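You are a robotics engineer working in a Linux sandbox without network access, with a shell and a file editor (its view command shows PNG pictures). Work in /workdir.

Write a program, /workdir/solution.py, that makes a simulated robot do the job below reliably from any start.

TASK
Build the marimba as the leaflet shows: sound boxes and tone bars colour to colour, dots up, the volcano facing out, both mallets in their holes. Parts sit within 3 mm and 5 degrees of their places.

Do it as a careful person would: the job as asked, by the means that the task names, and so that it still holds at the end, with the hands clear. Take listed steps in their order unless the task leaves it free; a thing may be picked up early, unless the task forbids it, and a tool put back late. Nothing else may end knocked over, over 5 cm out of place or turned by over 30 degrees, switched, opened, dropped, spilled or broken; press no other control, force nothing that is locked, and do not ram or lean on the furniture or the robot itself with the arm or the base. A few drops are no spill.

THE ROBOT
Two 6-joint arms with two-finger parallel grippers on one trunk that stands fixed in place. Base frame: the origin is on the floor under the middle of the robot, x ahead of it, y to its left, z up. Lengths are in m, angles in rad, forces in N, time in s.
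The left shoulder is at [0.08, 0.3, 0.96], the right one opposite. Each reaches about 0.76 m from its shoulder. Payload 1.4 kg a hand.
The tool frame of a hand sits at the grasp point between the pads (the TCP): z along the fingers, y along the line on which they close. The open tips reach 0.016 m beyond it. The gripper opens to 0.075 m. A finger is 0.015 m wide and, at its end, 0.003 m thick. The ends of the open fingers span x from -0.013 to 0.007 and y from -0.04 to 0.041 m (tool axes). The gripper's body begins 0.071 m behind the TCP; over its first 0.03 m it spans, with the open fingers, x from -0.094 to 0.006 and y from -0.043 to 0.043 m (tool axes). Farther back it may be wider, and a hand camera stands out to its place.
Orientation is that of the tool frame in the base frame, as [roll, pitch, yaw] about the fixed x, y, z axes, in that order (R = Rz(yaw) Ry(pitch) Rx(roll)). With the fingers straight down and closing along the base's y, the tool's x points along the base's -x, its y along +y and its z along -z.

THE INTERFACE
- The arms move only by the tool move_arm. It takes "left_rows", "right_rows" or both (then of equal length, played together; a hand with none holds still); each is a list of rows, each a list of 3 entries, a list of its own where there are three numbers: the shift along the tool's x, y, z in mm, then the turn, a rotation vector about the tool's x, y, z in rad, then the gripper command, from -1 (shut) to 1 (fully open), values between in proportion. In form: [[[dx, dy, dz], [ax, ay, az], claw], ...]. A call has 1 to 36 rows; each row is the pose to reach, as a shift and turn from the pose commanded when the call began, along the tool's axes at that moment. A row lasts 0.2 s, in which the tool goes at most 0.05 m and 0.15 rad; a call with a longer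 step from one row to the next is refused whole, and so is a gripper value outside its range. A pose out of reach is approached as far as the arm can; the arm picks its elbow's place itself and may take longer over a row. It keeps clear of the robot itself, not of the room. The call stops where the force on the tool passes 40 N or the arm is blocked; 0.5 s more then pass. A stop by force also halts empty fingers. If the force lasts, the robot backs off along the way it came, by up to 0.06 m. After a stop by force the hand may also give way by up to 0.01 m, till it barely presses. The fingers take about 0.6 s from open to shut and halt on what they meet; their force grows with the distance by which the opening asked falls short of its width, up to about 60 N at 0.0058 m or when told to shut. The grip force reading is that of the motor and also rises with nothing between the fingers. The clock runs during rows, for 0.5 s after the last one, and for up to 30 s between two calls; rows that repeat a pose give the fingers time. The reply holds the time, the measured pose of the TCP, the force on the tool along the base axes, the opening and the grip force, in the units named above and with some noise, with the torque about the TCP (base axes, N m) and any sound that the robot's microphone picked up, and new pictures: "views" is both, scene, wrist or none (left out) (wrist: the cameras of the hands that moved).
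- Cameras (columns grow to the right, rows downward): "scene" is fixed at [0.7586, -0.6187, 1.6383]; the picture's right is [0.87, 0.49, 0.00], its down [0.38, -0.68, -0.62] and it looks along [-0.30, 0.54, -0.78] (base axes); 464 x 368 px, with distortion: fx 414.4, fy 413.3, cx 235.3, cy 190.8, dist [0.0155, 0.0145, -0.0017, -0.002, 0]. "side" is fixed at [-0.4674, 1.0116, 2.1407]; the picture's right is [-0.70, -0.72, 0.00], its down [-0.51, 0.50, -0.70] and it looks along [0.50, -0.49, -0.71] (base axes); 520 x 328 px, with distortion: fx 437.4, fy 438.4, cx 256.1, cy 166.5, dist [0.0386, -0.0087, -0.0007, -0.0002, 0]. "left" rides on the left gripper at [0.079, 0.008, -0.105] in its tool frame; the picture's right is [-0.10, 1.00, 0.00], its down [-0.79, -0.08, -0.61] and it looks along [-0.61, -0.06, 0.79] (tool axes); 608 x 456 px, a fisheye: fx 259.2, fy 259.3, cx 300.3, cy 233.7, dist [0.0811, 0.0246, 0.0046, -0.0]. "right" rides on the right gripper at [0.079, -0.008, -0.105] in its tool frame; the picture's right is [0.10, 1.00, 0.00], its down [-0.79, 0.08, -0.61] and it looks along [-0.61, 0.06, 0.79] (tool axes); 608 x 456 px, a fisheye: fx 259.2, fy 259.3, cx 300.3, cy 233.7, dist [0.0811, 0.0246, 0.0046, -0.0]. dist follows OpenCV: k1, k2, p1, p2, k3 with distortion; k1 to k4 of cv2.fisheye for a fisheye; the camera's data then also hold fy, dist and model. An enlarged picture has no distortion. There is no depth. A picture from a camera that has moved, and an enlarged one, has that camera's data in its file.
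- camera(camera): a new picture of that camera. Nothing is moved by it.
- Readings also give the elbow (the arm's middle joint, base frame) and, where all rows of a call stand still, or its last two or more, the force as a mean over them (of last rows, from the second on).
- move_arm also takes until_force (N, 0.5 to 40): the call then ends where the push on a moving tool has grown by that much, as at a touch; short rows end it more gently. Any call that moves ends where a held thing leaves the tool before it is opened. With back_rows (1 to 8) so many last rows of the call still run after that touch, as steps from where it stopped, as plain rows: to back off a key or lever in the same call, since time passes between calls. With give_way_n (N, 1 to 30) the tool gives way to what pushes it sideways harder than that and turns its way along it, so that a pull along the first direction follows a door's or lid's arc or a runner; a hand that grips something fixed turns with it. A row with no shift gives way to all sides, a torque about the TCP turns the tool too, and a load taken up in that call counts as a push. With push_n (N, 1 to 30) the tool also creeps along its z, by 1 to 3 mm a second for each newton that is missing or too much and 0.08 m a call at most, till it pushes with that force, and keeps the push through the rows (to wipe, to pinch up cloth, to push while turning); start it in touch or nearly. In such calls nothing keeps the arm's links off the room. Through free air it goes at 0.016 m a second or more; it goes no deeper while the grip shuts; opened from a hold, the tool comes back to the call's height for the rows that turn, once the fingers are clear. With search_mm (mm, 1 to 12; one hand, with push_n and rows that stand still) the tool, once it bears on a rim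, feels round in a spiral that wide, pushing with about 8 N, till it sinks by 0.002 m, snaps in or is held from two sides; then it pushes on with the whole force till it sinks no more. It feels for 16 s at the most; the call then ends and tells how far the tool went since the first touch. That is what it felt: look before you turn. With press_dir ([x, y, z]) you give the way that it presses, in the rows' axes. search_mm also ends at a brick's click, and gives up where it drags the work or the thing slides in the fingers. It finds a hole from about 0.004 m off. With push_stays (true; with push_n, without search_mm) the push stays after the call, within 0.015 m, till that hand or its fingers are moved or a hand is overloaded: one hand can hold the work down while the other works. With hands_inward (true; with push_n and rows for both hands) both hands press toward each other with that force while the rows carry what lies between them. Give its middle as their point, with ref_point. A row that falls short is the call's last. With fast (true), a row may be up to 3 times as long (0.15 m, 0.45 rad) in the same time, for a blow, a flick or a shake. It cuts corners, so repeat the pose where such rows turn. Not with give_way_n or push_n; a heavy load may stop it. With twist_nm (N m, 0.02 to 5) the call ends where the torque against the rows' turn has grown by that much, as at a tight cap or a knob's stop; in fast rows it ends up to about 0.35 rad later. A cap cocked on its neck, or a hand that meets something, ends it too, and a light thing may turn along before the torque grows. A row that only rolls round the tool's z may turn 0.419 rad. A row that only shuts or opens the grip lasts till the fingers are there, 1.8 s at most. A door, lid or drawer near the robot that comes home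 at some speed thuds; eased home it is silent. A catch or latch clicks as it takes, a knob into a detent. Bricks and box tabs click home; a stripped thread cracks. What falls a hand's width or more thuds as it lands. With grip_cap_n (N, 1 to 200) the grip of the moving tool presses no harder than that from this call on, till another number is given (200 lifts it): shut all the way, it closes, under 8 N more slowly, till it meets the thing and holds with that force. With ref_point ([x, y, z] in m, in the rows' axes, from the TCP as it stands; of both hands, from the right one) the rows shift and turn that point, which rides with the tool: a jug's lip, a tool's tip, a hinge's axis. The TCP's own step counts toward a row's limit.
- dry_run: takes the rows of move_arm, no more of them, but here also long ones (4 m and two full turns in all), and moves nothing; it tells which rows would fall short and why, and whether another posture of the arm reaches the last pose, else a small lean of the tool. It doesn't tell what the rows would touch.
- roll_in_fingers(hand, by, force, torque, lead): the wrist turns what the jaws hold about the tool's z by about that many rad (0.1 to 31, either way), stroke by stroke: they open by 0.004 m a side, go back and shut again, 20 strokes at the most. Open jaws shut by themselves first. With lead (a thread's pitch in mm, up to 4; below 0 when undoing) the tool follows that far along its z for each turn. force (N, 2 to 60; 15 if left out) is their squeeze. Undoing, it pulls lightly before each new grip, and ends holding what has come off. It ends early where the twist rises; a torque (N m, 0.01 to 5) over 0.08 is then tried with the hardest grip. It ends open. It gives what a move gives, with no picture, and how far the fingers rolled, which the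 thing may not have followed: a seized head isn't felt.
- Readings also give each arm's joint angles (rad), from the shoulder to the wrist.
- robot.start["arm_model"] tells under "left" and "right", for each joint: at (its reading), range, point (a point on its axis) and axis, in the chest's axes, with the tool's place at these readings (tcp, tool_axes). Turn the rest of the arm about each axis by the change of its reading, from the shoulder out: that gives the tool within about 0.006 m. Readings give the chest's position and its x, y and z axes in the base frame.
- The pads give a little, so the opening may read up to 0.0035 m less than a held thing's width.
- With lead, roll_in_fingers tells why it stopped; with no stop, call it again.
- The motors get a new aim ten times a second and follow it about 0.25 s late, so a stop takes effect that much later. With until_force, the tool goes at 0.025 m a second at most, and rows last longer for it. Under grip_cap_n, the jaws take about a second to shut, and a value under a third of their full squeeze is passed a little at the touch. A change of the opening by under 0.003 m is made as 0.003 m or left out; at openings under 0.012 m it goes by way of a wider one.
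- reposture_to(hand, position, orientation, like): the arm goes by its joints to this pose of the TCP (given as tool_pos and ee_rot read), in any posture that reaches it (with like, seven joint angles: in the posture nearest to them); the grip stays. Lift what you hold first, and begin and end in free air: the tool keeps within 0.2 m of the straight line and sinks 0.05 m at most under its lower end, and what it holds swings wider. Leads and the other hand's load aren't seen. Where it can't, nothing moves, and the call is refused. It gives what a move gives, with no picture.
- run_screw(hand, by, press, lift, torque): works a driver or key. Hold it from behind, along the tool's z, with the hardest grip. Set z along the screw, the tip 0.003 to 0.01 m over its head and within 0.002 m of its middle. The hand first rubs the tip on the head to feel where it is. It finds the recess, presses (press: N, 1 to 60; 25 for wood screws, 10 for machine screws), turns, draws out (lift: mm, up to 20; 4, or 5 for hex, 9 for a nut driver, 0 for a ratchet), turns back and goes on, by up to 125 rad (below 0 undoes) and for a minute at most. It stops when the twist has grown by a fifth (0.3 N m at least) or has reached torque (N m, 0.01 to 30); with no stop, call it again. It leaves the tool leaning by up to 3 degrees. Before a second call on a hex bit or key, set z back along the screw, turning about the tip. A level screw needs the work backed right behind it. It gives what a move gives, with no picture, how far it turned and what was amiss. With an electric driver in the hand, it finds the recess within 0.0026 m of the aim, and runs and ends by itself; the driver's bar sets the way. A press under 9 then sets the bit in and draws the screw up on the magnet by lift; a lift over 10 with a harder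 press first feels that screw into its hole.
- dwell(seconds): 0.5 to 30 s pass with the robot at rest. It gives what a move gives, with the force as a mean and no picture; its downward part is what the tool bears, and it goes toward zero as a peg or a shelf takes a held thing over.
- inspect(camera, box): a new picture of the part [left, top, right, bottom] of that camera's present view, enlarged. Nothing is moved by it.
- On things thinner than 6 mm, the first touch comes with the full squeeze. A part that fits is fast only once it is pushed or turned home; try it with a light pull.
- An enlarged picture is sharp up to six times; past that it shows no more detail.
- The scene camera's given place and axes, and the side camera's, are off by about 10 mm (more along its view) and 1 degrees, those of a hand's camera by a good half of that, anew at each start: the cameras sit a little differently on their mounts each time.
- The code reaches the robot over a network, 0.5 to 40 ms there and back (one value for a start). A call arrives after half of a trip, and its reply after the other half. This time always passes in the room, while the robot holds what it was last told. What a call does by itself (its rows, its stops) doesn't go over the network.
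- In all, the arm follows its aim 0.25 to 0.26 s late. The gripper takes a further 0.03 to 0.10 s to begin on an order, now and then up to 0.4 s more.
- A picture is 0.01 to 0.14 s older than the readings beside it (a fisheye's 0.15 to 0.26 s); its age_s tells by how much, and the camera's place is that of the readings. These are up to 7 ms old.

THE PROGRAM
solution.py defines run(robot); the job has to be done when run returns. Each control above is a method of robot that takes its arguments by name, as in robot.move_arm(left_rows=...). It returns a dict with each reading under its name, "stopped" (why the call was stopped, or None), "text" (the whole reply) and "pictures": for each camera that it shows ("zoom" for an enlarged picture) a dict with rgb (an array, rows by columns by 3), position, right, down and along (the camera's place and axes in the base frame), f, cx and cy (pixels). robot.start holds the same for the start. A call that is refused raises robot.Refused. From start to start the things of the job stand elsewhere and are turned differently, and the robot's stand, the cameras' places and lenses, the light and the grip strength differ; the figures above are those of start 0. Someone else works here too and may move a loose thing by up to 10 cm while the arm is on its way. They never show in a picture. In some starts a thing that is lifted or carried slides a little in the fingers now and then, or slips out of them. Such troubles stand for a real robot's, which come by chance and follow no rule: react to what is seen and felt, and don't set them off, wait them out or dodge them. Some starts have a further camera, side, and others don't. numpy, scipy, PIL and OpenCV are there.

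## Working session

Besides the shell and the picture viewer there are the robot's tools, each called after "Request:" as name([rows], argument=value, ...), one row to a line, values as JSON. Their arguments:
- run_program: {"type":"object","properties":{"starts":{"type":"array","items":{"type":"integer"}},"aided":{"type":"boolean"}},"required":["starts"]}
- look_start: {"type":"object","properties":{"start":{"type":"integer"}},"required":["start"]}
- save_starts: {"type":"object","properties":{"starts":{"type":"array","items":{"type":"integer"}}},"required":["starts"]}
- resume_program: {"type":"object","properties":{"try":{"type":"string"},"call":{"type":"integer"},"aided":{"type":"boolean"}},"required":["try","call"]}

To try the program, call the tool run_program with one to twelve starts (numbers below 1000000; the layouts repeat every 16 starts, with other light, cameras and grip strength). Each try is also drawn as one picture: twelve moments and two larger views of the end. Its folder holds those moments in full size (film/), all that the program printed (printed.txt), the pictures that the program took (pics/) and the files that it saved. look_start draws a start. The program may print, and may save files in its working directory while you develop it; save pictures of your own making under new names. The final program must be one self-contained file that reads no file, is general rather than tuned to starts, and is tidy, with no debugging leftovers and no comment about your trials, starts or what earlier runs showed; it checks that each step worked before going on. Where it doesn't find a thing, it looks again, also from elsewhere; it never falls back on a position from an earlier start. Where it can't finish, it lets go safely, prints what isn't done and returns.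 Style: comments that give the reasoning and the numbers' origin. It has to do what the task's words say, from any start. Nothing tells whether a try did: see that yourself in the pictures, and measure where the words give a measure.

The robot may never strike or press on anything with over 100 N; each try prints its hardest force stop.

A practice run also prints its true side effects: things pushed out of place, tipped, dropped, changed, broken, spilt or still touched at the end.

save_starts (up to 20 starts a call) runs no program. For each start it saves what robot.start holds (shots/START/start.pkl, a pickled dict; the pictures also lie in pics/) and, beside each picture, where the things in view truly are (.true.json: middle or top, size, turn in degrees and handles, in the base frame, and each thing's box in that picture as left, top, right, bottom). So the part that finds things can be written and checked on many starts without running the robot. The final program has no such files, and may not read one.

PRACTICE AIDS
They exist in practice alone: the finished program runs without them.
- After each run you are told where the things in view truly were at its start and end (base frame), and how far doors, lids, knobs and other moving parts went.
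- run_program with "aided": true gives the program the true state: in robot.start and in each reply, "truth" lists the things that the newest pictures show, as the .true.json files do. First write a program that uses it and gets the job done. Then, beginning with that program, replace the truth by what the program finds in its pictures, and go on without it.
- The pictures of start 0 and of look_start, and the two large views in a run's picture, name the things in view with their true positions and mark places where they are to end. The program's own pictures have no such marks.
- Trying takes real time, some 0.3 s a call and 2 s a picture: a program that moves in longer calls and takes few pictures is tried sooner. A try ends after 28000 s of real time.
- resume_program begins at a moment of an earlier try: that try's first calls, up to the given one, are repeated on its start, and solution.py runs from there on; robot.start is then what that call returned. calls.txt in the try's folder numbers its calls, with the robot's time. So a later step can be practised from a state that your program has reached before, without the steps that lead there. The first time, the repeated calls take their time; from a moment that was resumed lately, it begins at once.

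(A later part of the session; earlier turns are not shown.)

```bash
cd /workdir; cat src/e_arm.py
```

```text
# ======================================================================================
# The arms: kinematics, a model of their errors, and moves that allow for joint friction
# ======================================================================================

# Link lengths and joint ranges (less a reserve for the friction allowance) from the robot's arm_model.
UPPER_ARM, FOREARM, ELBOW_KINK = 0.264, np.hypot(0.245, 0.06), np.arctan2(0.06, 0.245)
WRIST_LINK, WRIST_TO_TCP = 0.074, np.array([0.044, 0, 0.1663])
FINGERS_DOWN = np.diag([-1.0, 1.0, -1.0])
LOWEST = np.array([-1.7, -1.45, 0.46, -1.49, 0.27, -2.01])
HIGHEST = np.array([1.7, 1.98, 2.75, 1.49, 2.87, 2.01])
FULL_OPENING = 0.075

# How far each joint stays behind its aim (friction over stiffness), and each link behind its motor.
FRICTION, FRICTION_BY_LOAD = np.array([0.007, 0.011, 0.019, 0.023, 0.016, 0.014]), np.array([0, 0.0018, 0, 0, 0, 0])
DROOP = np.array([0, 0.0004, 0.0006, 0, 0, 0])
BACKLASH = np.array([0.0028, 0.0011, 0.0007, 0.0015, 0.0024, 0.0026])
# Friction at rest is a third higher than in motion, which makes for a least step of each joint.
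LEAST_STEP, JOINT_SETS = np.array([0.003, 0.012, 0.011, 0.007, 0.004, 0.006]), grid(*[(0, 1)] * 6)
STIFFNESS = np.array([80, 80, 80, 10, 10, 10])      # N m / rad, from the force readings against the lag
MOST_PUSH = 19                                      # N; much more, and the soft wrist lags so far that it counts as blocked

# The unknowns of an arm and their spread: the pose of its base, the joints' zeros, their sag
# per N m, the backlash, the camera's seat, and a remainder that changes as the joints move.
BASE, ZERO, SAG, LASH, SEAT, REST = (slice(k, k + 6) for k in range(0, 36, 6))
USUAL_ERRORS = np.concatenate([[0, 0, -0.002, 0, -0.013, 0], [0, 0, 0.007, 0, 0, 0], [0, 0.001, 0.0007, 0.005, 0.002, 0],
                               BACKLASH, [0.001, 0.0024, -0.0028, 0, 0, 0], np.zeros(6)])
ERROR_SPREAD = np.concatenate([[0.02, 0.02, 0.003, 0.007, 0.009, 0.015], [0.01, 0.009, 0.01, 0.033, 0.025, 0.03],
                               [1e-6, 0.0007, 0.0012, 0.004, 0.004, 0.002], [0.0004] * 6,
                               [0.004, 0.004, 0.009, 0.008, 0.008, 0.008], [0.0008] * 3 + [0.0015] * 3])


def chain(side, q):
    """A point on each joint's axis, the axes and the tool's pose. side: 1 right, -1 left."""
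    q = np.asarray(q, float)
    pan = rz(side * q[..., 0])
    foot = np.broadcast_to([0.06, -0.3 * side, 0.96], q.shape[:-1] + (3,))
    shoulder = foot + 0.02 * pan[..., 0]
    elbow = shoulder + UPPER_ARM * (pan @ ry(q[..., 1]))[..., 2]
    wrist = elbow + FOREARM * (pan @ ry(q[..., 1] + q[..., 2] - ELBOW_KINK))[..., 2]
    link = pan @ ry(q[..., 1:4].sum(-1) - np.pi)
    knuckle = wrist - WRIST_LINK * link[..., 2]
    R = link @ rx(side * (np.pi / 2 - q[..., 4])) @ rz(-side * q[..., 5]) @ FINGERS_DOWN
    axes = [side * pan[..., 2], pan[..., 1], pan[..., 1], pan[..., 1], -side * link[..., 0], side * R[..., 2]]
    return (np.stack([foot, shoulder, elbow, wrist, knuckle, knuckle], -2), np.stack(axes, -2),
            pose(R, knuckle + R @ WRIST_TO_TCP))


def joints_for(side, T):
    """The joint angles for tool poses, elbow up. Out of reach the elbow comes out straight."""
    R = T[..., :3, :3]
    knuckle = T[..., :3, 3] - R @ WRIST_TO_TCP - [0.06, -0.3 * side, 0.96]
    pan = np.arctan2(knuckle[..., 1], knuckle[..., 0])
    M = rz(-pan) @ R @ FINGERS_DOWN
    pitch = np.arctan2(M[..., 0, 2], M[..., 2, 2])
    out = norm(knuckle[..., :2]) - 0.02 + WRIST_LINK * np.sin(pitch)
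    high = knuckle[..., 2] + WRIST_LINK * np.cos(pitch)
    bend = np.arccos(np.clip((out ** 2 + high ** 2 - UPPER_ARM ** 2 - FOREARM ** 2) / (2 * UPPER_ARM * FOREARM), -1, 1))
    lean = np.arctan2(out, high) - np.arctan2(FOREARM * np.sin(bend), UPPER_ARM + FOREARM * np.cos(bend))
    return np.stack([side * pan, lean, bend + ELBOW_KINK, pitch + np.pi - lean - bend - ELBOW_KINK,
                     np.pi / 2 + side * np.arcsin(np.clip(M[..., 1, 2], -1, 1)),
                     -side * np.arctan2(M[..., 1, 0], M[..., 1, 1])], -1)


def weight_on_joints(side, q):
    """Torques of gravity (N m), for rough link masses: they only scale the sag."""
    points, axes, tool = chain(side, q)
    centres = np.concatenate([(points[..., 1:5, :] + points[..., 2:, :]) / 2,
                              spot(tool, (-0.035, 0, -0.1))[..., None, :]], -2)
    pulls = np.array([12.8, 9.8, 4.4, 3.9, 6.9]) * (np.arange(5) >= np.arange(6)[:, None] - 1)
    levers = pulls @ centres - pulls.sum(1)[:, None] * points
    return (np.cross(levers, -UP) * axes).sum(-1)


LINKS = FINGERS + [HAND, WRIST, FOREARM_LINK, UPPER_LINK]


def hand_poses(tool, opening):
    half = np.multiply.outer(opening, (0, 0.5, 0))
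    return [tool @ shift(-half), tool @ shift(half), tool]


def link_poses(side, q, opening):
    points, _, tool = chain(side, q)
    pan, pitches = rz(side * q[..., 0]), np.cumsum(q[..., 1:4], -1)
    return [*hand_poses(tool, opening),
            pose(pan @ ry(pitches[..., 2] - np.pi), points[..., 4, :]),
            pose(pan @ ry(pitches[..., 1]), points[..., 2, :]), pose(pan @ ry(pitches[..., 0]), points[..., 1, :])]


def twist_pose(twist):
    return pose(rexp(twist[3:]), twist[:3])


def twist_between(A, B):
    """Shift and turn, in the base's axes, that take pose A to pose B."""
    return np.concatenate([B[:3, 3] - A[:3, 3], rlog(B[:3, :3] @ A[:3, :3].T)])


def read_pose(reply, name):
    return pose(Rotation.from_euler("xyz", reply[name + "_ee_rot"]).as_matrix(), reply[name + "_tool_pos"])


class Setback(Exception):
    """A step didn't go as planned; the message says how."""


class Arm:
    """Joint angles called q are those that the links truly have; `motors` are those read."""

    def __init__(self, robot, name):
        self.robot, self.name, self.side = robot, name, 1 if name == "right" else -1
        self.errors, self.doubt = USUAL_ERRORS.copy(), np.diag(ERROR_SPREAD ** 2)
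        self.mount = inv(read_pose(robot.start, name)) @ camera_pose(robot.start["pictures"][name])
        self.held, self.hold, self.last_seen, self.gain = None, None, np.zeros(6), None
        self.lash, self.push, self.motors, self.adrift = np.zeros(6), np.zeros(6), None, False
        self.read(robot.start)
        self.aim, self.opening, self.trail = self.motors.copy(), min(self.width, FULL_OPENING), [self.q]

    def read(self, reply):
        """The angles come rounded to 0.001 rad; the finer reading of the TCP's place refines them."""
        motors = np.array(reply[self.name + "_joint angles"])[[0, 1, 3, 4, 5, 6]]
        points, axes, tool = chain(self.side, motors)
        slope = np.cross(axes, tool[:3, 3] - points)
        motors += slope @ np.linalg.solve(slope.T @ slope + 0.03 * np.eye(3), reply[self.name + "_tool_pos"] - tool[:3, 3])
        if self.motors is not None:
            self.lash = np.clip(self.lash + (motors - self.motors) / BACKLASH, -1, 1)
        self.motors, self.width = motors, reply[self.name + "_width"]
        self.carry_along()

    def carry_along(self):
        if self.held:
            self.held.T = self.tool @ self.hold

    # ---- where the links truly are

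    def base(self, errors):
        foot = shift((0.06, -0.3 * self.side, 0.96))
        return foot @ twist_pose(errors[BASE]) @ inv(foot)

    def give(self, q, lash, errors):
        return errors[ZERO] + errors[REST] + errors[SAG] * weight_on_joints(self.side, q) - errors[LASH] * lash

    @property
    def q(self):
        return self.motors + self.give(self.motors, self.lash, self.errors)

    @property
    def tool(self):
        return self.tool_at(self.q)

    @property
    def lens(self):
        """The camera's pose in the tool's frame."""
        return self.mount @ twist_pose(self.errors[SEAT])

    @property
    def lowest(self):
        return np.maximum(LOWEST + self.errors[ZERO], LOWEST - [1, 1, 0, 1, 1, 1])

    @property
    def highest(self):
        return HIGHEST + self.errors[ZERO]

    @property
    def load(self):
        return self.held and (self.held.shape, self.hold)

    def tool_at(self, q):
        return self.base(self.errors) @ chain(self.side, q)[2]

    def solve(self, T):
        """Joint angles for true tool poses, and how far (rad) they keep inside the joints' ranges."""
        q = joints_for(self.side, inv(self.base(self.errors)) @ T)
        return q, np.minimum(q - self.lowest, self.highest - q).min(-1)

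    def links(self, q, opening):
        base = self.base(self.errors)
        return [Thing("robot", shape, base @ T) for shape, T in zip(LINKS, link_poses(self.side, q, opening))]

    def expect(self, view, on_hand=False):
        """The freedom of a view of this arm's camera: against the room, or else against the hand."""
        motors, lash, _ = view.postures[self.name]
        keeps = np.ones(36)
        keeps[REST] = np.exp(-norm(motors - self.last_seen) / 0.15)
        self.errors, self.last_seen = self.errors * keeps, motors
        self.doubt = self.doubt * np.outer(keeps, keeps) + np.diag((1 - keeps ** 2) * ERROR_SPREAD ** 2)

        def camera(errors):
            own = self.errors if on_hand else errors
            tool = self.base(own) @ chain(self.side, motors + self.give(motors, lash, own))[2]
            return tool @ self.mount @ twist_pose(errors[SEAT])

        now = camera(self.errors)
        slope = np.transpose([twist_between(now, camera(self.errors + 1e-5 * change)) for change in np.eye(36)]) / 1e-5
        basis = np.linalg.cholesky(slope @ self.doubt @ slope.T + np.diag([0.0002] * 3 + [0.0006] * 3) ** 2)
        self.gain = self.doubt @ slope.T @ np.linalg.inv(basis).T
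        return basis

    def learn(self, moved, covariance):
        """Kalman's update, from how a fit moved the view within the freedom that expect gave."""
        self.errors = self.errors + self.gain @ moved
        self.doubt = self.doubt - self.gain @ (np.eye(6) - covariance) @ self.gain.T

    # ---- moving

    def send(self, aims, opening=None):
        """Play the motors' aims as rows, split where a row or a call would be too long.
        The jaws change only after a third of the way, when they have left the last tight place."""
        poses, last, before = [], self.aim, self.opening
        self.opening = before if opening is None else float(np.clip(opening, 0, FULL_OPENING))
        for aim in aims:
            far, turn = gap(*chain(self.side, [last, aim])[2])
            parts = int(max(far / 0.046, turn / 0.14)) + 1
            poses += [last + (aim - last) * (k + 1) / parts for k in range(parts)]
            last = aim
        claws = [2 * (before if k < len(poses) // 3 else self.opening) / FULL_OPENING - 1 for k in range(len(poses))]
        while poses:
            steps = inv(chain(self.side, self.aim)[2]) @ chain(self.side, poses[:36])[2]
            turns = rlog(steps[:, :3, :3])
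            count = leading(norm(turns) < 2.9)
            rows = [[(step[:3, 3] / MM).tolist(), turn.tolist(), claw] for step, turn, claw in zip(steps[:count], turns, claws)]
            try:
                reply = self.robot.move_arm(**{self.name + "_rows": rows})
            except self.robot.Refused as refusal:
                self.start_afresh()
                raise Setback(f"the {self.name} arm refused a move: {refusal}")
            self.aim, poses, claws = poses[count - 1], poses[count:], claws[count:]
            self.read(reply)
            short = gap(*chain(self.side, [self.aim, self.motors])[2])[0] if "out of reach" in reply["text"] else 0
            if reply["stopped"] or short or self.adrift:
                self.start_afresh()
            if reply["stopped"] or short > 0.025:
                raise Setback(f"the {self.name} arm was stopped: {reply['stopped'] or 'out of reach'}")

    def start_afresh(self):
        """Rows count from the last commanded pose, which is unknown after a stop or a row that fell short;
        so command the present one. If that is refused, it is tried again after the next move."""
        self.aim, self.push, tool = self.motors, np.zeros(6), chain(self.side, self.motors)[2]
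        try:
            self.read(self.robot.reposture_to(hand=self.name, position=tool[:3, 3].tolist(), like=np.insert(self.aim, 2, 0).tolist(),
                                              orientation=Rotation.from_matrix(tool[:3, :3]).as_euler("xyz").tolist()))
            self.adrift = False
        except self.robot.Refused:
            self.adrift = True
        TRACE('afresh', self.name, self.adrift)

    def grip(self, opening):
        """The motors are let off meanwhile, so that the fingers can centre on what they meet."""
        self.send([self.motors] * 2, opening)

    def aim_for(self, q, push, share):
        weight = weight_on_joints(self.side, q)
        return (q - self.give(q, push, self.errors) - DROOP * weight
                + share * (FRICTION + FRICTION_BY_LOAD * np.abs(weight)) * push)

    def bracing(self, q, force):
        """How far the joints give when the fingertips exert a force."""
        joints, axes, tool = chain(self.side, q)
        return np.cross(axes, tool[..., None, :3, 3] - joints) @ force / STIFFNESS

    def follow(self, path, opening=None, force=(0, 0, 0)):
        """Go through the joint angles of path, one a row. Each motor is aimed beyond its goal by most
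        of its friction, the way it is going, so that it arrives just short and needn't turn back."""
        aims, last, aim, travel = [], self.q, self.motors, np.zeros(6)
        self.trail += list(path)
        for q in path:
            moving = np.abs(q - last) > LEAST_STEP / 3
            way = np.where(moving | (np.sign(q - last) == self.push), np.sign(q - last), 0)
            travel = np.where(way * travel < 0, 0, travel) + np.abs(way) * (q - last)
            aim = np.where(way, self.aim_for(q, way, 0.95), aim)
            self.push, last = np.where(way, way, self.push), np.where(way, q, last)
            aims.append(aim + self.bracing(q, force))
        self.send(aims + aims[-1:], opening)
        self.lash = np.where(np.abs(travel) > 0.02, np.sign(travel), self.lash)
        self.carry_along()

    def glide(self, goal, step=0.008, **options):
        """Go straight to a pose of the tool, ever slower at the end, or the joints would overshoot and stick."""
        far, turn = gap(self.tool, goal)
        far, left = max(far, 0.15 * turn, 2 * MM), np.append(0, np.cumsum(np.minimum(MM * 2.0 ** np.arange(99), step)))
        left = left[:np.searchsorted(left, far) + 1]
        q = self.solve(blend(self.tool, goal, 1 - left[-2::-1] / left[-1]))[0]
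        self.follow(np.clip(q, self.lowest - 0.04, self.highest + 0.02), **options)

    def settle(self, goal, points, within, loose=None, tries=3):
        """Bring some points of the tool's frame to where they are at the pose `goal`; gives the miss. A joint
        sticks until it is asked for a least step, so only those are moved that are worth it, and one that
        stayed stuck is pushed harder. A miss along `loose` (a direction) doesn't count."""
        weights, share = np.eye(3) - (0 if loose is None else np.outer(loose, loose)), np.ones(6)
        while True:
            joints, axes, tool = chain(self.side, self.q)
            slope = np.cross(axes, carry(tool, points)[:, None] - joints) @ weights / np.sqrt(len(points))
            slope = np.vstack([np.hstack(slope).T, 0.02 * axes.T])
            misses = (carry(goal, points) - carry(self.tool, points)) @ weights
            wanted = np.append(misses / np.sqrt(len(points)), 0.02 * twist_between(self.tool, goal)[3:])
            steps = np.linalg.pinv(slope * JOINT_SETS[:, None]) @ wanted * JOINT_SETS
            scatter = np.maximum(0.35 * LEAST_STEP, LEAST_STEP - np.abs(steps)) * JOINT_SETS * norm(slope.T)
            step = steps[(norm(steps @ slope.T - wanted) ** 2 + norm(scatter) ** 2 + norm(steps * LEVERS / 8) ** 2).argmin()]
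            if not tries or not step.any() or norm(misses).max() < within:
                return norm(misses).max()
            before, self.push, tries = self.motors, np.sign(step), tries - 1
            self.send([np.where(step, self.aim_for(self.q + part * step, self.push, share), before) for part in (0, 0.5, 1)])
            share = np.where(np.abs(self.motors - before) < 0.25 * np.abs(step), share + 0.17, 1)

    # Joints that start together don't keep step, so a narrow place is entered by a dip of as few as will do.

    def dip_turn(self, goal, points, way):
        """The turn of one joint, or else two, for each metre that some points go down a way to the pose `goal`."""
        joints, axes, tool = chain(self.side, self.solve(goal)[0])
        slope = np.cross(axes, spot(tool, points.mean(0)) - joints) @ (np.eye(3) + 9 * np.outer(way, way))
        sets = JOINT_SETS[JOINT_SETS.sum(1) < 3]
        turns = -10 * way @ np.linalg.pinv(slope * sets[:, :, None])
        return turns[(norm(turns @ slope + 10 * way) + 0.3 * np.abs(turns) @ LEVERS + 0.35 * sets.sum(1)).argmin()]

    def before_dip(self, goal, points, height, way=UP):
        return self.tool_at(self.solve(goal)[0] - height * self.dip_turn(goal, points, way))

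    def line_up(self, goal, points, height, way=UP):
        """Bring some points of the tool's frame to where a dip by `height` leads them to the pose `goal`."""
        ready = self.before_dip(goal, points, height, way)
        return self.settle(ready, points, 0.4 * MM, unit(spot(goal - ready, points.mean(0))))

    def dip(self, goal, points, beyond=0.0, way=UP):
        """Gives how far the points stay short."""
        def height():
            return spot(self.tool - goal, points.mean(0)) @ way + beyond

        self.follow(np.linspace(self.q, self.q + height() * self.dip_turn(goal, points, way), 4)[1:])
        return height()

    def haul(self, move, press, drag):
        """Push something over the table, or drag it while bearing down on it with `press` N. The force that it takes
        is first put at `drag`, then corrected by how far the hand stays behind: it gives 6 mm for each newton.
        It ends early if the fingers sink off the thing or ride up over it, or if the robot halts the arm."""
        start, way, force, done, miss = self.tool, unit(move), drag * unit(move) - press * UP, 0.0, np.zeros(3)
        with contextlib.suppress(Setback):
            if press:
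                self.glide(shift(-3 * MM * UP) @ self.tool, force=-press * UP)
                start = self.tool
            for _ in range(int(norm(move) / 0.013) + 12):
                done = min(done + np.clip(0.022 - miss @ way, 0, 0.013), norm(move))
                goal = shift(done * way) @ start
                self.follow(np.linspace(self.q, self.solve(goal)[0], 4)[1:], force=force)
                miss = (goal - self.tool)[:3, 3]
                TRACE('haul', miss * 1000, force)
                force = force + 140 * miss * [1, 1, 0]
                if not -18 * MM < miss[2] < 8 * MM or norm(force) > MOST_PUSH or (done == norm(move) and miss @ way < 4 * MM):
                    break
        return (self.tool - start)[:3, 3] * [1, 1, 0]
```

```bash
cd /workdir; cat src/h_plan.py
```

```text
# ======================================================================================
# Planning: how to hold a part, how to get in and out with it, and how to get from here to there
# ======================================================================================

# The room that each block of a link is given even in the tightest place (fingers from tip to root,
# hand, wrist, forearm, upper arm), and what is asked for on top of that on the way between places.
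PADS = MM * np.array([1, 0.5, 0.5, 2] * 2 + [5, 7, 7, 7, 7, 7] + [10] * 3 + [15] * 3)
HAND_BLOCKS = 14
ROOMY, TRANSIT_ROOM = 5 * MM, 16 * MM
SELF_PAD = 7 * MM       # rows fall short up to 5 mm off the trunk, and aims lie a little beyond their goals
# Points of a finger's pad, as x and z of the tool, and the one by which a grasp is aimed.
PAD_POINTS, PINCH = MM * grid((-4, 0, 4), (-5, -1, 3, 7, 10.5)), np.array([0, 0, 6 * MM])
# About how far (m) the hand moves for a radian of each joint.
LEVERS = np.array([0.45, 0.5, 0.4, 0.25, 0.2, 0.12])
WAY_STEPS = np.arange(0, 0.17, 0.005)

# A way leads out of a tight place, whose last stretch is `narrow` long. A stop is the hand round a part.
Way = collections.namedtuple("Way", "direction length narrow cost")
Stop = collections.namedtuple("Stop", "arm pose grasp opening room empty_way loaded_way cost")


def hand_blocks(tool, opening):
    return np.concatenate([blocks_at(link.blocks, T) for link, T in zip(LINKS, hand_poses(tool, opening))], -3)


def arm_blocks(arm, q, opening):
    base = arm.base(arm.errors)
    return np.concatenate([blocks_at(link.blocks, base @ T)
                           for link, T in zip(LINKS, link_poses(arm.side, q, opening))], -3)


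def solid(things):
    """The blocks of some things. The table is left out: heights tell that more cheaply."""
    return np.concatenate([blocks_at(thing.shape.blocks, thing.T) for thing in things if thing.shape is not TABLE])


def distance(thing, other, enough):
    return clearance(solid([thing])[None], solid([other]), enough)[0]


def strain(q, margin):
    """A price for postures near a joint's end or with the elbow nearly straight, where aims are less exact."""
    return 0.6 * np.clip(1 - margin / 0.15, 0, 1) ** 2 + 1.8 * np.clip(1 - (q[..., 2] - LOWEST[2]) / 0.5, 0, 1) ** 2


def tightness(room):
    return 2 * (1 - np.clip(room / ROOMY, 0, 1)) ** 2


def traits(tools):
    """Numbers in which poses of the tool that work much alike lie within 1 of each other."""
    return np.concatenate([spot(tools, PINCH) / 0.012, tools[..., :3, 1] / 0.5, tools[..., :3, 2] / 0.3], -1)


def assorted(tools, costs, count):
    """The index of some poses: the cheapest, then again and again the cheapest of those unlike the chosen."""
    marks, costs, chosen = traits(tools), np.array(costs, float), []
    while len(chosen) < min(count, len(costs)) and np.isfinite(costs.min()):
        chosen.append(costs.argmin())
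        unlike = norm(marks - marks[chosen[-1]])
        costs += np.where(unlike < 0.7, np.inf, np.exp(-unlike ** 2 / 6))
    return np.array(chosen, int)


class Grasps:
    """Ways to pinch a part: the tool's pose T in the part's axes, the width and a cost. Of each, `lean`
    is how the tool stands off that pose while the jaws close; the part then turns into line."""

    def __init__(self, T, width, cost, number=None, lean=None):
        self.T, self.width, self.cost = np.asarray(T), np.asarray(width), np.asarray(cost)
        self.number = np.arange(len(T)) if number is None else number
        self.lean = np.broadcast_to(np.eye(4), self.T.shape) if lean is None else lean

    def __len__(self):
        return len(self.T)

    def __getitem__(self, chosen):
        return Grasps(*(column[chosen] for column in (self.T, self.width, self.cost, self.number, self.lean)))

    def leaning(self, angles):
        """The same grasps, each also rolled about one fingertip, so that the other finger goes deeper."""
        more, angles = self[np.tile(np.arange(len(self)), len(angles))], np.repeat(angles, len(self))
        tip = np.c_[np.zeros(len(more)), -np.sign(angles) * more.width / 2, np.full(len(more), FINGER_TIP * MM)]
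        more.lean, more.cost = shift(tip) @ pose(rx(angles)) @ shift(-tip), more.cost + 0.4 * (angles != 0) + 4 * np.abs(angles)
        return more


def pinches_across(block, axis):
    """Tool poses that close along an axis of a block, and the share of the pads that bears in each."""
    low, high, others = block.min(0), block.max(0), [(axis + 1) % 3, (axis + 2) % 3]
    spans = [np.linspace(low[k] + 2 * MM, high[k] - 2 * MM, int(np.clip((high[k] - low[k]) / 0.008, 3, 9)) | 1)
             if k != axis and high[k] - low[k] > 0.009 else [(low[k] + high[k]) / 2] for k in range(3)]
    closing = np.eye(3)[:, [others[1], axis, others[0]]] @ rz(np.array([0, np.pi]))
    R = (closing[:, None] @ ry(np.arange(0, 360, 10) * DEG)).reshape(-1, 3, 3)
    T = (pose(R, grid(*spans)[:, None]) @ shift(-PINCH)).reshape(-1, 4, 4)
    pad = carry(T, np.insert(PAD_POINTS, 1, 0, 1))[..., others]
    bearing = ((pad > low[others] - 0.01 * MM) & (pad < high[others] + 0.01 * MM)).all(-1).mean(-1)
    return T[bearing > 0.35], np.full((bearing > 0.35).sum(), high[axis] - low[axis]), bearing[bearing > 0.35]


@functools.cache
def grasps_of(shape):
    """The cost grows as less of the pads bears and as the lever to the part's middle grows."""
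    found = [pinches_across(block, axis) for block in shape.blocks[:2] for axis in range(3)
             if np.ptp(block[:, axis]) < 0.05 and (axis < 2 or len(shape.blocks) == 1)]
    T, width, bearing = (np.concatenate(column) for column in zip(*found))
    fits = clearance(hand_blocks(T, width + MM), shape.blocks, MM, np.where(PADS > 2 * MM, PADS, 0)[:HAND_BLOCKS]) > 0
    T, width, bearing = T[fits], width[fits], bearing[fits]
    if shape is MALLET:
        T = (pose(rz(np.arange(0, 90, 30) * DEG))[:, None] @ T).reshape(-1, 4, 4)
        width, bearing = np.tile(width, 3), np.tile(bearing, 3)
    return Grasps(T, width, 2 * (1 - bearing) ** 2 + (norm(spot(T, PINCH) - shape.middle) / 0.1) ** 2)


class Space:
    """What an arm has to keep clear of. A load is a shape and its pose in the tool's frame."""

    def __init__(self, arm, things, edge):
        self.arm, self.fixed, self.edge = arm, solid(things), edge

    def room(self, q, opening, enough=TRANSIT_ROOM, also=None, force=(0, 0, 0)):
        """The room beyond its pads that the arm has in some postures. Fingertips may go right down to the table."""
        blocks = arm_blocks(self.arm, q, opening)
        heights = blocks[..., 2].min(-1) - TABLE_TOP
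        room = np.where(PADS < 2 * MM, np.minimum(4 * heights, heights + 4 * MM), heights - PADS).min(-1)
        fixed = self.fixed if also is None else np.concatenate([self.fixed, also])
        room[room > 0] = np.minimum(room[room > 0], clearance(blocks[room > 0], fixed, enough, PADS))
        near = (room > 0) & (blocks[:, :HAND_BLOCKS, :, 0].min((1, 2)) < TRUNK.high[0] + 0.05)
        if near.any():
            # The robot shuns its own trunk by the motors' aims, so those must be clear too.
            aims = q[near] - self.arm.errors[ZERO] + self.arm.bracing(q[near], force)
            hand = hand_blocks(chain(self.arm.side, aims)[2], np.broadcast_to(opening, len(q))[near])
            room[near] = np.minimum(room[near], clearance(hand, TRUNK.blocks, enough, SELF_PAD))
        return np.minimum(room, enough)

    def brink(self, centres):
        """For parts with these middles, from 0 to 1, how easily a clumsy finger would push them off the table."""
        return np.clip((self.edge + 0.05 - centres[..., 0]) / 0.03, 0, 1) * (centres[..., 2] < LYING)

    def load_room(self, q, load, chosen=slice(None)):
        blocks = blocks_at(load[0].blocks, self.arm.tool_at(q) @ load[1])
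        return np.minimum(clearance(blocks, self.fixed[chosen], TRANSIT_ROOM), blocks[..., 2].min((1, 2)) - TABLE_TOP)

    def way_out(self, tool, opening, load=None, also=None):
        """The best straight way from a tight place into the open, if there is one.
        Blocks that the load sits deep in are a socket, and out of a socket the only way is up."""
        back, inward = -tool[:3, 2], unit((0.06 - tool[0, 3], -0.3 * self.arm.side - tool[1, 3], 0))
        directions, socket = [back, unit(back + UP), UP, unit(back + inward / 2)], np.zeros(len(self.fixed), bool)
        if load:
            own = blocks_at(load[0].blocks, tool @ load[1])
            socket = clearance(self.fixed[:, None], own, MM) < -4 * MM
            slants = [unit(UP + rz(turn) @ inward * 0.7) for turn in np.array([0, 1, -1, 2]) * np.pi / 2]
            directions = [UP] if socket.any() else [UP, unit(back + UP), back, *slants]
        best = None
        for rank, direction in enumerate(directions):
            q, margin = self.arm.solve(shift(np.outer(WAY_STEPS, direction)) @ tool)
            q = q[:leading(margin > 0)]
            if len(q) < 3:
                continue
            room = self.room(q, opening, also=also)
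            passable, squeeze = room > min(room[0], ROOMY) * 0.7 - 0.3 * MM, 0
            if load:
                beside = self.load_room(q, load, ~socket)
                passable &= beside > min(beside[0], 0) - 1.5 * MM
                squeeze, room = max(-beside[2:].min(), 0), np.minimum(room, self.load_room(q, load))
            worth = (room - 0.04 * WAY_STEPS[:len(q)])[:max(leading(passable), 1)]
            end = int(worth.argmax())
            cost = 0.1 * rank + (1 - room[end] / TRANSIT_ROOM) ** 2 + squeeze / (2 * MM)
            if end > 1 and room[end] > 3 * MM and (best is None or cost < best.cost):
                tight = end - leading(room[end:0:-1] > min(room[0], ROOMY) + 2 * MM)
                best = Way(direction, WAY_STEPS[end], WAY_STEPS[min(tight + 1, end)], cost)
            if best and best.cost < 0.1 * rank + 0.15:
                break
        return best


class Route:
    """A way for an arm between two postures. The room asked for grows from what the ends have.
    A load stays low and over the table, in case it slips."""

    def __init__(self, space, start, goal, opening, load):
        self.space, self.arm, self.opening, self.load = space, space.arm, opening, load
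        self.ends, self.rng, self.wish = np.array([start, goal]), np.random.default_rng(0), 0.9 * TRANSIT_ROOM
        self.at_ends = self.room(self.ends) - 0.25 * np.abs(self.room(self.ends)) - MM

    def room(self, q):
        room = self.space.room(q, self.opening)
        return np.minimum(room, self.space.load_room(q, self.load)) if self.load else room

    def lack(self, q):
        asked = np.minimum((self.at_ends + 0.2 * norm((q[:, None] - self.ends) * LEVERS)).min(1), self.wish)
        if not self.load:
            return asked - self.room(q)
        x, y, _ = spot(self.arm.tool_at(np.vstack([self.ends, q])) @ self.load[1], self.load[0].middle).T
        beyond = np.maximum(min(*x[:2] - 0.015, self.space.edge + 0.04) - x, np.abs(y) - max(*np.abs(y[:2]) + 0.03, 0.55))
        return np.maximum(asked - self.room(q), beyond[2:])

    @staticmethod
    def line(a, b):
        return np.linspace(a, b, int(norm((b - a) * LEVERS) / 0.008) + 2)

    def within_range(self, q):
        return np.clip(q, self.arm.lowest + 0.02, self.arm.highest - 0.02)

    def cloud(self, count):
        """Free postures above the straight line, and `count` more that are scattered about those."""
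        shares = np.concatenate([np.repeat(np.linspace(0, 1, 5), 6), np.clip(self.rng.uniform(-0.2, 1.2, count), 0, 1)])
        rises = np.concatenate([np.tile([0.02, 0.05, 0.09, 0.13, 0.17, 0.22], 5), self.rng.uniform(0, 0.25, count)])
        below = self.arm.tool_at(self.ends[0] + np.outer(shares, self.ends[1] - self.ends[0]))
        nodes = self.arm.solve(shift(np.outer(rises, UP)) @ below)[0]
        nodes[30:] += self.rng.normal(0, 0.07, (count, 6)) * self.rng.random((count, 1)) / LEVERS
        nodes = self.within_range(nodes)
        return nodes[self.lack(nodes) <= 0]

    def groped(self, tries):
        """The corners of some free way, if trees that are grown at random from both ends meet."""
        def grow(tree, target):
            branch = min(tree, key=lambda branch: norm((branch[-1] - target) * LEVERS))
            points = self.line(branch[-1], target)[1:]
            free = leading(self.lack(points) <= 0)
            tree += [branch + [points[free - 1]]] if free > 1 or free == len(points) else []
            return free == len(points)

        trees, hints = [[[end]] for end in self.ends], np.vstack([self.cloud(100), OUTLOOKS])
        for k in range(tries):
            own, other = trees[k % 2], trees[1 - k % 2]
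            base = hints[self.rng.integers(len(hints))] if k % 6 < 2 else own[self.rng.integers(len(own))][-1]
            size = len(own)
            grow(own, self.within_range(base + self.rng.normal(0, 0.05, 6) / LEVERS))
            if len(own) > size and grow(other, own[-1][-1]):
                return trees[0][-1] + trees[1][-1][-2::-1]
        return None

    def shortest(self, between, sure=False):
        """The corners of the shortest way through some postures, or None; if `sure`, they make a free way
        as they stand. A link is only tested once it is on the shortest way, and where it fails, all that pass near fail too."""
        nodes = np.vstack([self.ends[0], *between, self.ends[1]])
        heights, spans = self.arm.tool_at(nodes)[:, 2, 3] - TABLE_TOP, norm((nodes[:, None] - nodes) * LEVERS) + 1e-9
        lengths = (spans + 0.03) * (1 + bool(self.load) * (heights + heights[:, None]))
        free, barred = np.eye(len(nodes), k=1, dtype=bool) & sure, np.zeros(spans.shape, bool)
        for _ in range(100):
            before, path = dijkstra(np.where(barred & ~free, np.inf, lengths), indices=0, return_predecessors=True)[1], [len(nodes) - 1]
            while path[0] > 0:
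                path.insert(0, before[path[0]])
            link = next((link for link in zip(path, path[1:]) if not free[link]), None) if path[0] == 0 else ()
            if not link:
                return nodes[path] if link is None else None
            points = self.line(*nodes[list(link)])
            lacking = self.lack(points)
            free[link], barred[link] = lacking.max() <= 0, True
            if lacking.max() > 0:
                far = norm((nodes - points[lacking.argmax()]) * LEVERS)
                ahead = (far[:, None] ** 2 - far ** 2 + spans ** 2) / (2 * spans)
                share = np.clip(ahead, 0, spans)
                barred |= far[:, None] ** 2 - share * (2 * ahead - share) < min(lacking.max() + 0.015, 0.7 * far[[0, -1]].min()) ** 2
        return nodes if sure else None

    def rows(self):
        corners = self.shortest(self.cloud(0))
        corners = self.shortest(self.cloud(100)) if corners is None else corners
        for self.wish, tries in ((self.wish, 200), (8 * MM, 300), (3 * MM, 500)):
            found = corners is None and self.groped(tries)
            if found:
                corners = self.shortest([q for a, b in zip(found, found[1:]) for q in ((a + b) / 2, b)][:-1], True)
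        if corners is None:
            raise Setback(f"the {self.arm.name} arm has no clear way")
        return [q for a, b in zip(corners, corners[1:]) for q in paced(self.line(a, b), self.room)]


def paced(line, room):
    """Rows along a line of postures: shorter where there is little room, and toward the line's end,
    since the arm trails its aim and would cut the corner."""
    along = norm((line - line[0]) * LEVERS)
    longest = min(0.04, 0.12 * along[-1] / max(np.abs(line[-1] - line[0]).max(), 1e-6))
    steps = np.minimum(np.clip(2.5 * room(line), 0.008, max(longest, 0.008)), 0.008 + 0.9 * (along[-1] - along))
    rows = np.append(0, np.cumsum(np.diff(along) / steps[1:]))
    shares = np.interp(np.linspace(0, rows[-1], int(rows[-1]) + 2)[1:], rows, np.linspace(0, 1, len(line)))
    return line[0] + np.outer(shares, line[-1] - line[0])


class Stops:
    """The ways in which an arm can have its fingers round a part that stands at one of some poses,
    cheapest first: the grasps, the part's poses, the openings to come and go with, and the costs."""

    def __init__(self, space, shape, poses, grasps, slacks, prices=0.0, lifts=True):
        self.space, self.shape, self.lifts, self.checked, arm = space, shape, lifts, {}, space.arm
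        place, number = (index.ravel() for index in np.meshgrid(np.arange(len(poses)), np.arange(len(grasps))))
        tools = poses[place] @ (grasps.T @ grasps.lean)[number]
        down = np.nonzero(tools[:, 2, 2] < 0.1)[0]
        (q, q_up), margins = arm.solve(np.array([tools[down], shift(0.02 * UP) @ tools[down]]))
        good = margins.min(0) > 0.01
        place, grasps, q = place[down[good]], grasps[number[down[good]]], q[good]
        cost = (grasps.cost + np.broadcast_to(prices, len(poses))[place]
                + strain(q, margins[0, good]) + 0.3 * strain(q_up[good], margins[1, good]))
        room, opening, widening = np.zeros(len(q)), np.zeros(len(q)), np.arange(len(q))
        for slack in slacks:
            wide = np.minimum(grasps.width[widening] + slack, FULL_OPENING)
            found = np.minimum(space.room(q[widening], wide, ROOMY), (wide - grasps.width[widening]) / 2 - MM)
            better = found > room[widening]
            widening = widening[better]
            room[widening], opening[widening] = found[better], wide[better]
        cost = cost + tightness(room) + 2.5 * space.brink(spot(poses, shape.middle))[place] * (1 - (opening - grasps.width) / 0.018)
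        order = np.argsort(np.where(room > 0, cost, np.inf))[:(room > 0).sum()]
        self.grasps, self.place, self.opening = grasps[order], place[order], opening[order]
        self.poses, self.cost, self.room = poses[self.place], cost[order], room[order]

    def __len__(self):
        return len(self.cost)

    def __getitem__(self, k):
        """One of them with its ways, or None if the hand can't get in, or not out with the part."""
        if k not in self.checked:
            grasp, opening = self.grasps.T[k] @ self.grasps.lean[k], self.opening[k]
            tool = self.poses[k] @ grasp
            loaded = self.space.way_out(tool, self.grasps.width[k], (self.shape, inv(grasp))) if self.lifts else Way(UP, 0, 0, 0)
            empty = loaded and self.space.way_out(tool, opening, also=blocks_at(self.shape.blocks, self.poses[k]))
            self.checked[k] = empty and Stop(self.space.arm, self.poses[k], self.grasps[[k]], opening, self.room[k],
                                             empty, loaded, self.cost[k] + empty.cost + loaded.cost)
        return self.checked[k]

    def some(self, count):
        """A few unlike each other, with their ways: neighbours tend to fail alike."""
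        return [self[k] for k in assorted(self.poses @ self.grasps.T, self.cost, count) if self[k]]

    def best(self, count=25):
        return min(self.some(count), key=lambda stop: stop.cost, default=None)
```

```bash
cd /workdir; cat src/i_hands.py
```

```text
# ======================================================================================
# What the hands do: take a part, and put it somewhere
# ======================================================================================

# How much wider than a part the jaws may be to take it, and to let it go.
TAKING_SLACKS, LEAVING_SLACKS = MM * np.array([5, 8, 12, 18]), MM * np.array([4, 6, 9, 12])
FINGERTIPS = MM * np.array([[0, -15, 9], [0, 15, 9]])
EMPTY_JAWS = 3 * MM        # the thinnest parts are 8 mm, and the pads give by up to 3.5 mm
HOVER, LEANS = 6 * MM, np.array([0, -0.15, 0.15, -0.3, 0.3])


def tool_of(stop):
    return stop.pose @ stop.grasp.T[0] @ stop.grasp.lean[0]


def along(way, distance):
    return shift(way.direction * distance)


def leans_at(shape, T):
    """Only what lies loose can turn into line with leaning jaws; in a slot it would wedge."""
    return LEANS if spot(T, shape.middle)[2] < LYING else LEANS[:1]


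def stops_to_take(world, arm, thing, grasps, other=None):
    space = world.space(arm, [thing], other)
    return Stops(space, thing.shape, thing.T[None], grasps, TAKING_SLACKS, lifts=not world.holder(thing))


def take(world, thing, stop):
    TRACE('do', 'rake', thing, stop)
    world.park(world.other(stop.arm))
    stop = reach_round(world, thing, stop)
    arm, way = stop.arm, stop.loaded_way
    arm.glide(along(way, way.length) @ tool_of(stop), 0.012)
    # With a part's own weight the hand stays behind by 10 mm at most.
    if way.length - (arm.tool - tool_of(stop))[:3, 3] @ way.direction > 20 * MM:
        arm.glide(tool_of(stop))
        let_go(arm, stop, stop.pose, 4 * MM)
        world.suspects.add(thing.name)
        raise Setback(f"the {thing.name} is stuck")
    check_hold(world, arm)


def let_go(arm, stop, T, doubt):
    """Open the jaws and leave by the stop's way; the part should come to rest at T."""
    arm.grip(stop.opening)
    arm.held.T, arm.held.doubt, arm.held = T, doubt, None
    arm.glide(along(stop.empty_way, stop.empty_way.length) @ arm.tool, 0.01)


def reach_round(world, thing, stop):
    """Come in by the stop's way, looking afresh at each halt, and close the jaws."""
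    arm, way, world.attempt = stop.arm, stop.empty_way, (thing, stop.grasp.T[0])
    world.travel(arm, arm.solve(along(way, way.length) @ tool_of(stop))[0], stop.opening)
    world.look(arm, [thing])
    planned, stop = stop, stops_to_take(world, arm, thing, stop.grasp).best()
    if not stop or thing.away_from(planned.pose) > 15 * MM:
        world.attempt = None
        raise Setback(f"from close by the {thing.name} lies otherwise")
    if stop.empty_way.direction @ way.direction < 0.99:
        world.travel(arm, arm.solve(along(stop.empty_way, stop.empty_way.length) @ tool_of(stop))[0], stop.opening)
    way = stop.empty_way
    top, hover = along(way, way.length) @ tool_of(stop), along(way, min(way.narrow + HOVER, way.length))
    try:
        if gap(arm.tool, hover @ tool_of(stop))[0] > 15 * MM:
            arm.glide(hover @ tool_of(stop), opening=stop.opening)
            world.look(arm, [thing])
            stop = stop._replace(pose=thing.T)
        tool = tool_of(stop)
        if stop.room < 0.7 * ROOMY or world.space(arm).brink(thing.centre) > 0.5:
            feel_in(world, thing, stop)
        else:
            arm.settle(along(way, (arm.tool - tool)[:3, 3] @ way.direction) @ tool, FINGERTIPS, 2 * MM, way.direction)
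            arm.glide(tool, opening=stop.opening)
        miss = arm.settle(tool, FINGERTIPS, 1.5 * MM, tries=2)
        TRACE('reached', arm, thing, stop, miss)
        if miss > 5 * MM:
            raise Setback(f"the fingers don't get round the {thing.name}")
        close_on(world, arm, thing, stop)
    except Setback:
        thing.doubt = 4 * MM
        world.suspects.add(thing.name)
        arm.grip(stop.opening)
        arm.glide(top)
        raise
    return stop


def feel_in(world, thing, stop):
    """Enter a tight or risky place: the jaws as wide as there is room for at the part's top, by a finely steered dip
    and then by short steps. A finger that lands on something holds the hand back; pressed on, it would sweep aside."""
    arm, way, tool, width = stop.arm, stop.empty_way, tool_of(stop), stop.grasp.width[0]
    backs = np.arange(0, way.length, MM)
    narrow_hands = hand_blocks(shift(np.outer(backs, way.direction)) @ tool, width - 4 * MM)
    left = max(backs[(clearance(narrow_hands, solid([thing]), MM) > 0).argmax()] - HOVER, 0)
    entry, openings = along(way, left) @ tool, np.minimum(stop.opening + MM * np.arange(0, 17, 4), FULL_OPENING)
    rooms = world.space(arm, [thing]).room(np.tile(arm.solve(entry)[0], (len(openings), 1)), openings)
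    arm.glide(arm.before_dip(entry, FINGERTIPS, 2 * HOVER, way.direction),
              opening=openings[np.minimum(rooms + MM, (openings - width) / 2).argmax()])
    arm.line_up(entry, FINGERTIPS, 2 * HOVER, way.direction)
    miss = arm.dip(entry, FINGERTIPS, way=way.direction)
    TRACE('dipped', round(miss * 1000, 1), round((arm.opening - width) * 1000), round((stop.opening - width) * 1000), round(left * 1000))
    if miss > 4.5 * MM:
        raise Setback(f"a finger has landed on or beside the {thing.name}")
    if arm.opening > stop.opening:
        arm.send([arm.aim], stop.opening)
    for back in np.linspace(left, 0, int(np.ceil(left / 0.012)) + 1)[1:]:
        arm.glide(along(way, back) @ tool, 0.004)
        TRACE('stepped', (inv(along(way, back) @ tool) @ arm.tool)[:3, 3] * 1000)
        if gap(arm.tool, along(way, back) @ tool)[0] > 7 * MM:
            raise Setback(f"the fingers don't get round the {thing.name}")


def close_on(world, arm, thing, stop):
    """The pads bring the part into line, so it can differ from the plan only in their plane.
    They give a little, and a part that has yet to turn into line reads wider."""
    width, leaning = stop.grasp.width[0], gap(np.eye(4), stop.grasp.lean[0])[1]
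    off = twist_between(np.eye(4), inv(arm.tool) @ tool_of(stop)) * [1, 0, 1, 0, 1, 0]
    arm.grip(0)
    TRACE('closed', arm, thing, width)
    if not -4 * MM < arm.width - width < 2.5 * MM + 0.03 * leaning:
        raise Setback(f"the jaws don't hold the {thing.name} as planned")
    world.other(arm).held = None if world.holder(thing) else world.other(arm).held
    arm.held, arm.hold, thing.doubt = thing, twist_pose(off) @ inv(stop.grasp.T[0]), 2 * MM
    arm.carry_along()
    world.seated.discard(thing.name)


def check_hold(world, arm, also=(), close_up=None):
    if arm.width < EMPTY_JAWS:
        raise Setback(f"the {arm.held.name} slipped out of the fingers")
    world.look(arm, [arm.held, *also], close_up)


def present_grasp(arm):
    return Grasps(inv(arm.hold)[None], [arm.width + 1.5 * MM], [0.0])


Berth = collections.namedtuple("Berth", "poses drops entry")


def berth_of(name):
    """Where a part may be let go, in the frame's axes: at its seat or so little above that it only slides home.
    `entry` is how far above the seat it enters what guides it."""
    turns = np.array([0, np.pi])
    if name in BOX_NAMES:
        entry, drops = box_length(BOX_NAMES.index(name)) - 20, np.array([3, 8, 15, 24, 34])
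    elif name in BAR_NAMES:
        entry, drops = PIN_TOP - RAIL, np.array([2, 6, 10])
    elif name in MALLET_NAMES:
        entry, drops, turns = DECK - MALLET_FOOT, np.array([4, 16, 30]), np.arange(0, 360, 20) * DEG
    else:
        entry, drops, turns = DECK - SILL, np.array([3, 12, 24]), np.zeros(1)
    drop, turn = grid(drops * MM, turns).T
    return Berth(shift(np.outer(drop, UP)) @ SEATS[name] @ pose(rz(turn)), drop, entry * MM)


def stops_to_put(world, arm, thing, grasps, other=None):
    space, berth = world.space(arm, [thing], other), berth_of(thing.name)
    return Stops(space, thing.shape, world["frame"].T @ berth.poses, grasps, LEAVING_SLACKS, berth.drops / 0.02)


def put(world, arm):
    """Bring the held part over its seat, line it up by sight, lower it and let go."""
    thing, frame, berth, world.attempt = arm.held, world["frame"], berth_of(arm.held.name), (arm.held, inv(arm.hold))
    world.park(world.other(arm))

    def plan():
        stop = stops_to_put(world, arm, thing, present_grasp(arm)).best()
        if not stop:
            raise Setback(f"the {thing.name} can't be put in as it lies in the hand")
        chosen = np.abs(frame.T @ berth.poses - stop.pose).sum((1, 2)).argmin()
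        return stop, berth.poses[chosen], berth.entry - berth.drops[chosen]

    def tool_over(height):
        return shift(height * UP) @ frame.T @ goal @ inv(arm.hold)

    stop, goal, entry = plan()
    world.travel(arm, arm.solve(tool_over(stop.loaded_way.length))[0])
    check_hold(world, arm, [frame])
    stop, goal, entry = plan()
    if gap(arm.tool, tool_over(stop.loaded_way.length))[0] > 20 * MM:
        world.travel(arm, arm.solve(tool_over(stop.loaded_way.length))[0])
    corners = carry(goal, thing.shape.hull)
    foot = thing.shape.hull[corners[:, 2] < corners[:, 2].min() + 0.5 * MM]
    foot = foot.mean(0) + 0.6 * (foot - foot.mean(0))
    for attempt in range(4):
        arm.glide(tool_over(entry + HOVER + 2 * MM))
        for _ in range(3):
            check_hold(world, arm, [frame], spot(thing.T, foot.mean(0)))
            before, miss = arm.tool, arm.line_up(tool_over(entry), carry(arm.hold, foot), HOVER)
            TRACE('lined', arm, thing, miss, gap(arm.tool, before)[0])
            if gap(arm.tool, before)[0] < 1.5 * MM:
                break
        arm.dip(tool_over(entry), carry(arm.hold, foot), min(entry, 1.3 * HOVER))
        arm.glide(tool_over(0))
        hold = arm.hold
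        try:
            check_hold(world, arm, [frame], thing.centre)
        except Setback:
            # Deep in the frame little of a part shows. If it is found unmoved once lifted again, it was only hidden.
            if "frame" in world.suspects or arm.width < EMPTY_JAWS:
                raise
            arm.hold = hold
            arm.carry_along()
            world.suspects.discard(thing.name)
            if not attempt:
                continue
        off = carry(inv(frame.T) @ thing.T, foot) - carry(goal, foot)
        TRACE('lowered', arm, thing, off)
        if off[:, 2].max() < min(entry / 2, 12 * MM) and norm(off[:, :2]).max() < 5 * MM:
            break
    else:
        arm.glide(tool_over(stop.loaded_way.length))
        raise Setback(f"the {thing.name} won't go in")
    let_go(arm, stop, shift(-(berth.entry - entry) * UP) @ frame.T @ goal, 2 * MM)
    frame.doubt = MM
    world.look(arm, [thing, frame], thing.centre)
    TRACE('put', thing, frame.T @ SEATS[thing.name])
    if not world.is_home(thing.name):
        raise Setback(f"the {thing.name} hasn't gone home")
    world.seated.add(thing.name)


def lay_down(world, arm):
    """Lay the held part where the table is clear and it is easy to take again: on its flattest side, a bar dot up."""
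    thing, shape, grasp, space = arm.held, arm.held.shape, present_grasp(arm), world.space(arm, other=HOME)
    world.park(world.other(arm))
    lying = np.array([Rotation.align_vectors([-UP], [side])[0].as_matrix() for side in shape.sides])
    places = grid(np.arange(space.edge + 0.09, 0.62, 0.03), -arm.side * np.arange(0, 0.58, 0.03), [0])
    poses = pose((rz(np.arange(12) * 30 * DEG)[:, None] @ lying).reshape(-1, 3, 3), places[:, None]).reshape(-1, 4, 4)
    poses = poses @ shift(-shape.middle)
    poses[:, 2, 3] += TABLE_TOP - carry(poses, shape.hull)[..., 2].min(1)
    poses = poses[arm.solve(shift(0.02 * UP) @ poses @ grasp.T)[1] > 0]
    room, (x, y, z) = clearance(blocks_at(shape.blocks, poses), space.fixed, 0.05), spot(poses, shape.middle).T
    prices = (5 * (1 - room / 0.05) ** 2 + np.hypot(x - 0.4, np.abs(y) - 0.4) / 0.2 + (z - TABLE_TOP) / 0.004
              + (shape in BARS) * 2 * (1 - poses[:, 2, 2]))
    for drop in MM * np.array([2, 12, 25, 45]):
        stop = Stops(space, shape, shift(drop * UP) @ poses[room > 0.01], grasp, TAKING_SLACKS, prices[room > 0.01]).best()
        if stop:
            break
    else:
        raise Setback(f"there is no room to lay the {thing.name} down")
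    world.travel(arm, arm.solve(along(stop.loaded_way, stop.loaded_way.length) @ tool_of(stop))[0])
    arm.glide(tool_of(stop))
    let_go(arm, stop, shift(-drop * UP) @ stop.pose, 4 * MM + drop / 4)
    world.look(arm, [thing], thing.centre)


# ---- from hand to hand

Meeting = collections.namedtuple("Meeting", "giver q grasp cost")


@functools.cache
def offers(side):
    """Poses of the tool that an arm holds with ease in the space over the table that both arms reach."""
    rng, count = np.random.default_rng(0), 60000
    T = pose(Rotation.random(count, rng).as_matrix(), rng.uniform((0.25, -0.14, 0.88), (0.5, 0.14, 1.1), (count, 3)))
    q = joints_for(side, T)
    return T[(np.minimum(q - LOWEST, HIGHEST - q).min(-1) > 0.1) & (T[:, 2, 2] < 0)]


def crowding(grasp, others):
    """A price for how near two hands, their jaws a little open, come to each other on one part."""
    room = clearance(hand_blocks(others.T, others.width + 14 * MM), hand_blocks(grasp.T[0], grasp.width[0] + 10 * MM),
                     0.016, PADS[:HAND_BLOCKS])
    return np.where(room > 4 * MM, 2 * (1 - room / 0.016) ** 2, np.inf)


def meeting(world, giver, thing, given, taken):
    """Where an arm can hold out a part so that the other can take it, and both can draw back; low, in case it drops."""
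    arms, tools = (giver, world.other(giver)), offers(giver.side)
    tools = np.array([tools, tools @ inv(given.T[0]) @ taken.T[0]])
    tools = tools[:, (arms[1].solve(tools[1])[1] > 0.04) & (tools[1, :, 2, 2] < 0.05)]
    solved = [arm.solve(np.array([own, own @ shift((0, 0, -0.05)), shift(0.025 * UP) @ own])) for arm, own in zip(arms, tools)]
    cost = (tools[0, :, 2, 3] - 0.88) / 0.2 + sum(np.where(margin.min(0) > 0.03, strain(q, margin).mean(0), np.inf) for q, margin in solved)
    order = np.argsort(cost)[:min(np.isfinite(cost).sum(), 60)]
    if not len(order):
        return None
    (q, p), widths = (q[:2, order] for q, _ in solved), (given.width[0] + 10 * MM, taken.width[0] + 14 * MM)
    spaces = [world.space(arm, [thing], HOME) for arm in arms]
    room = [space.room(k, width, 0.03) for space, own, width in zip(spaces, (q, p), widths) for k in own]
    room.append(spaces[0].load_room(q[0], (thing.shape, inv(given.T[0]))) * 2)
    blocks = [arm_blocks(arm, own[0], width) for arm, own, width in zip(arms, (q, p), widths)]
    room += [clearance(own[:, HAND_BLOCKS:], other, 0.03, PADS[HAND_BLOCKS:]) for own, other in (blocks, blocks[::-1])]
    room = np.min(room, 0)
    cost = np.where(room > 0.012, cost[order] + (1 - room / 0.03) ** 2, np.inf)
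    return Meeting(giver, q[0, cost.argmin()], taken, cost.min()) if np.isfinite(cost.min()) else None


def hand_over(world, plan):
    giver, taker, thing = plan.giver, world.other(plan.giver), plan.giver.held
    world.attempt = thing, plan.grasp.T[0]
    world.park(taker)
    world.travel(giver, plan.q)
    check_hold(world, giver)
    stop, opening = stops_to_take(world, taker, thing, plan.grasp).best(), giver.width + 12 * MM
    if not stop:
        raise Setback(f"the {taker.name} hand can't get at the {thing.name}")
    thing.doubt = 3 * MM
    reach_round(world, thing, stop)
    giver.grip(opening)
    way = world.space(giver, [thing]).way_out(giver.tool, opening, also=solid([thing]))
    giver.glide(along(way, way.length) @ giver.tool if way else giver.tool @ shift((0, 0, -0.04)), 0.01)
    world.park(giver)
    check_hold(world, taker)
```

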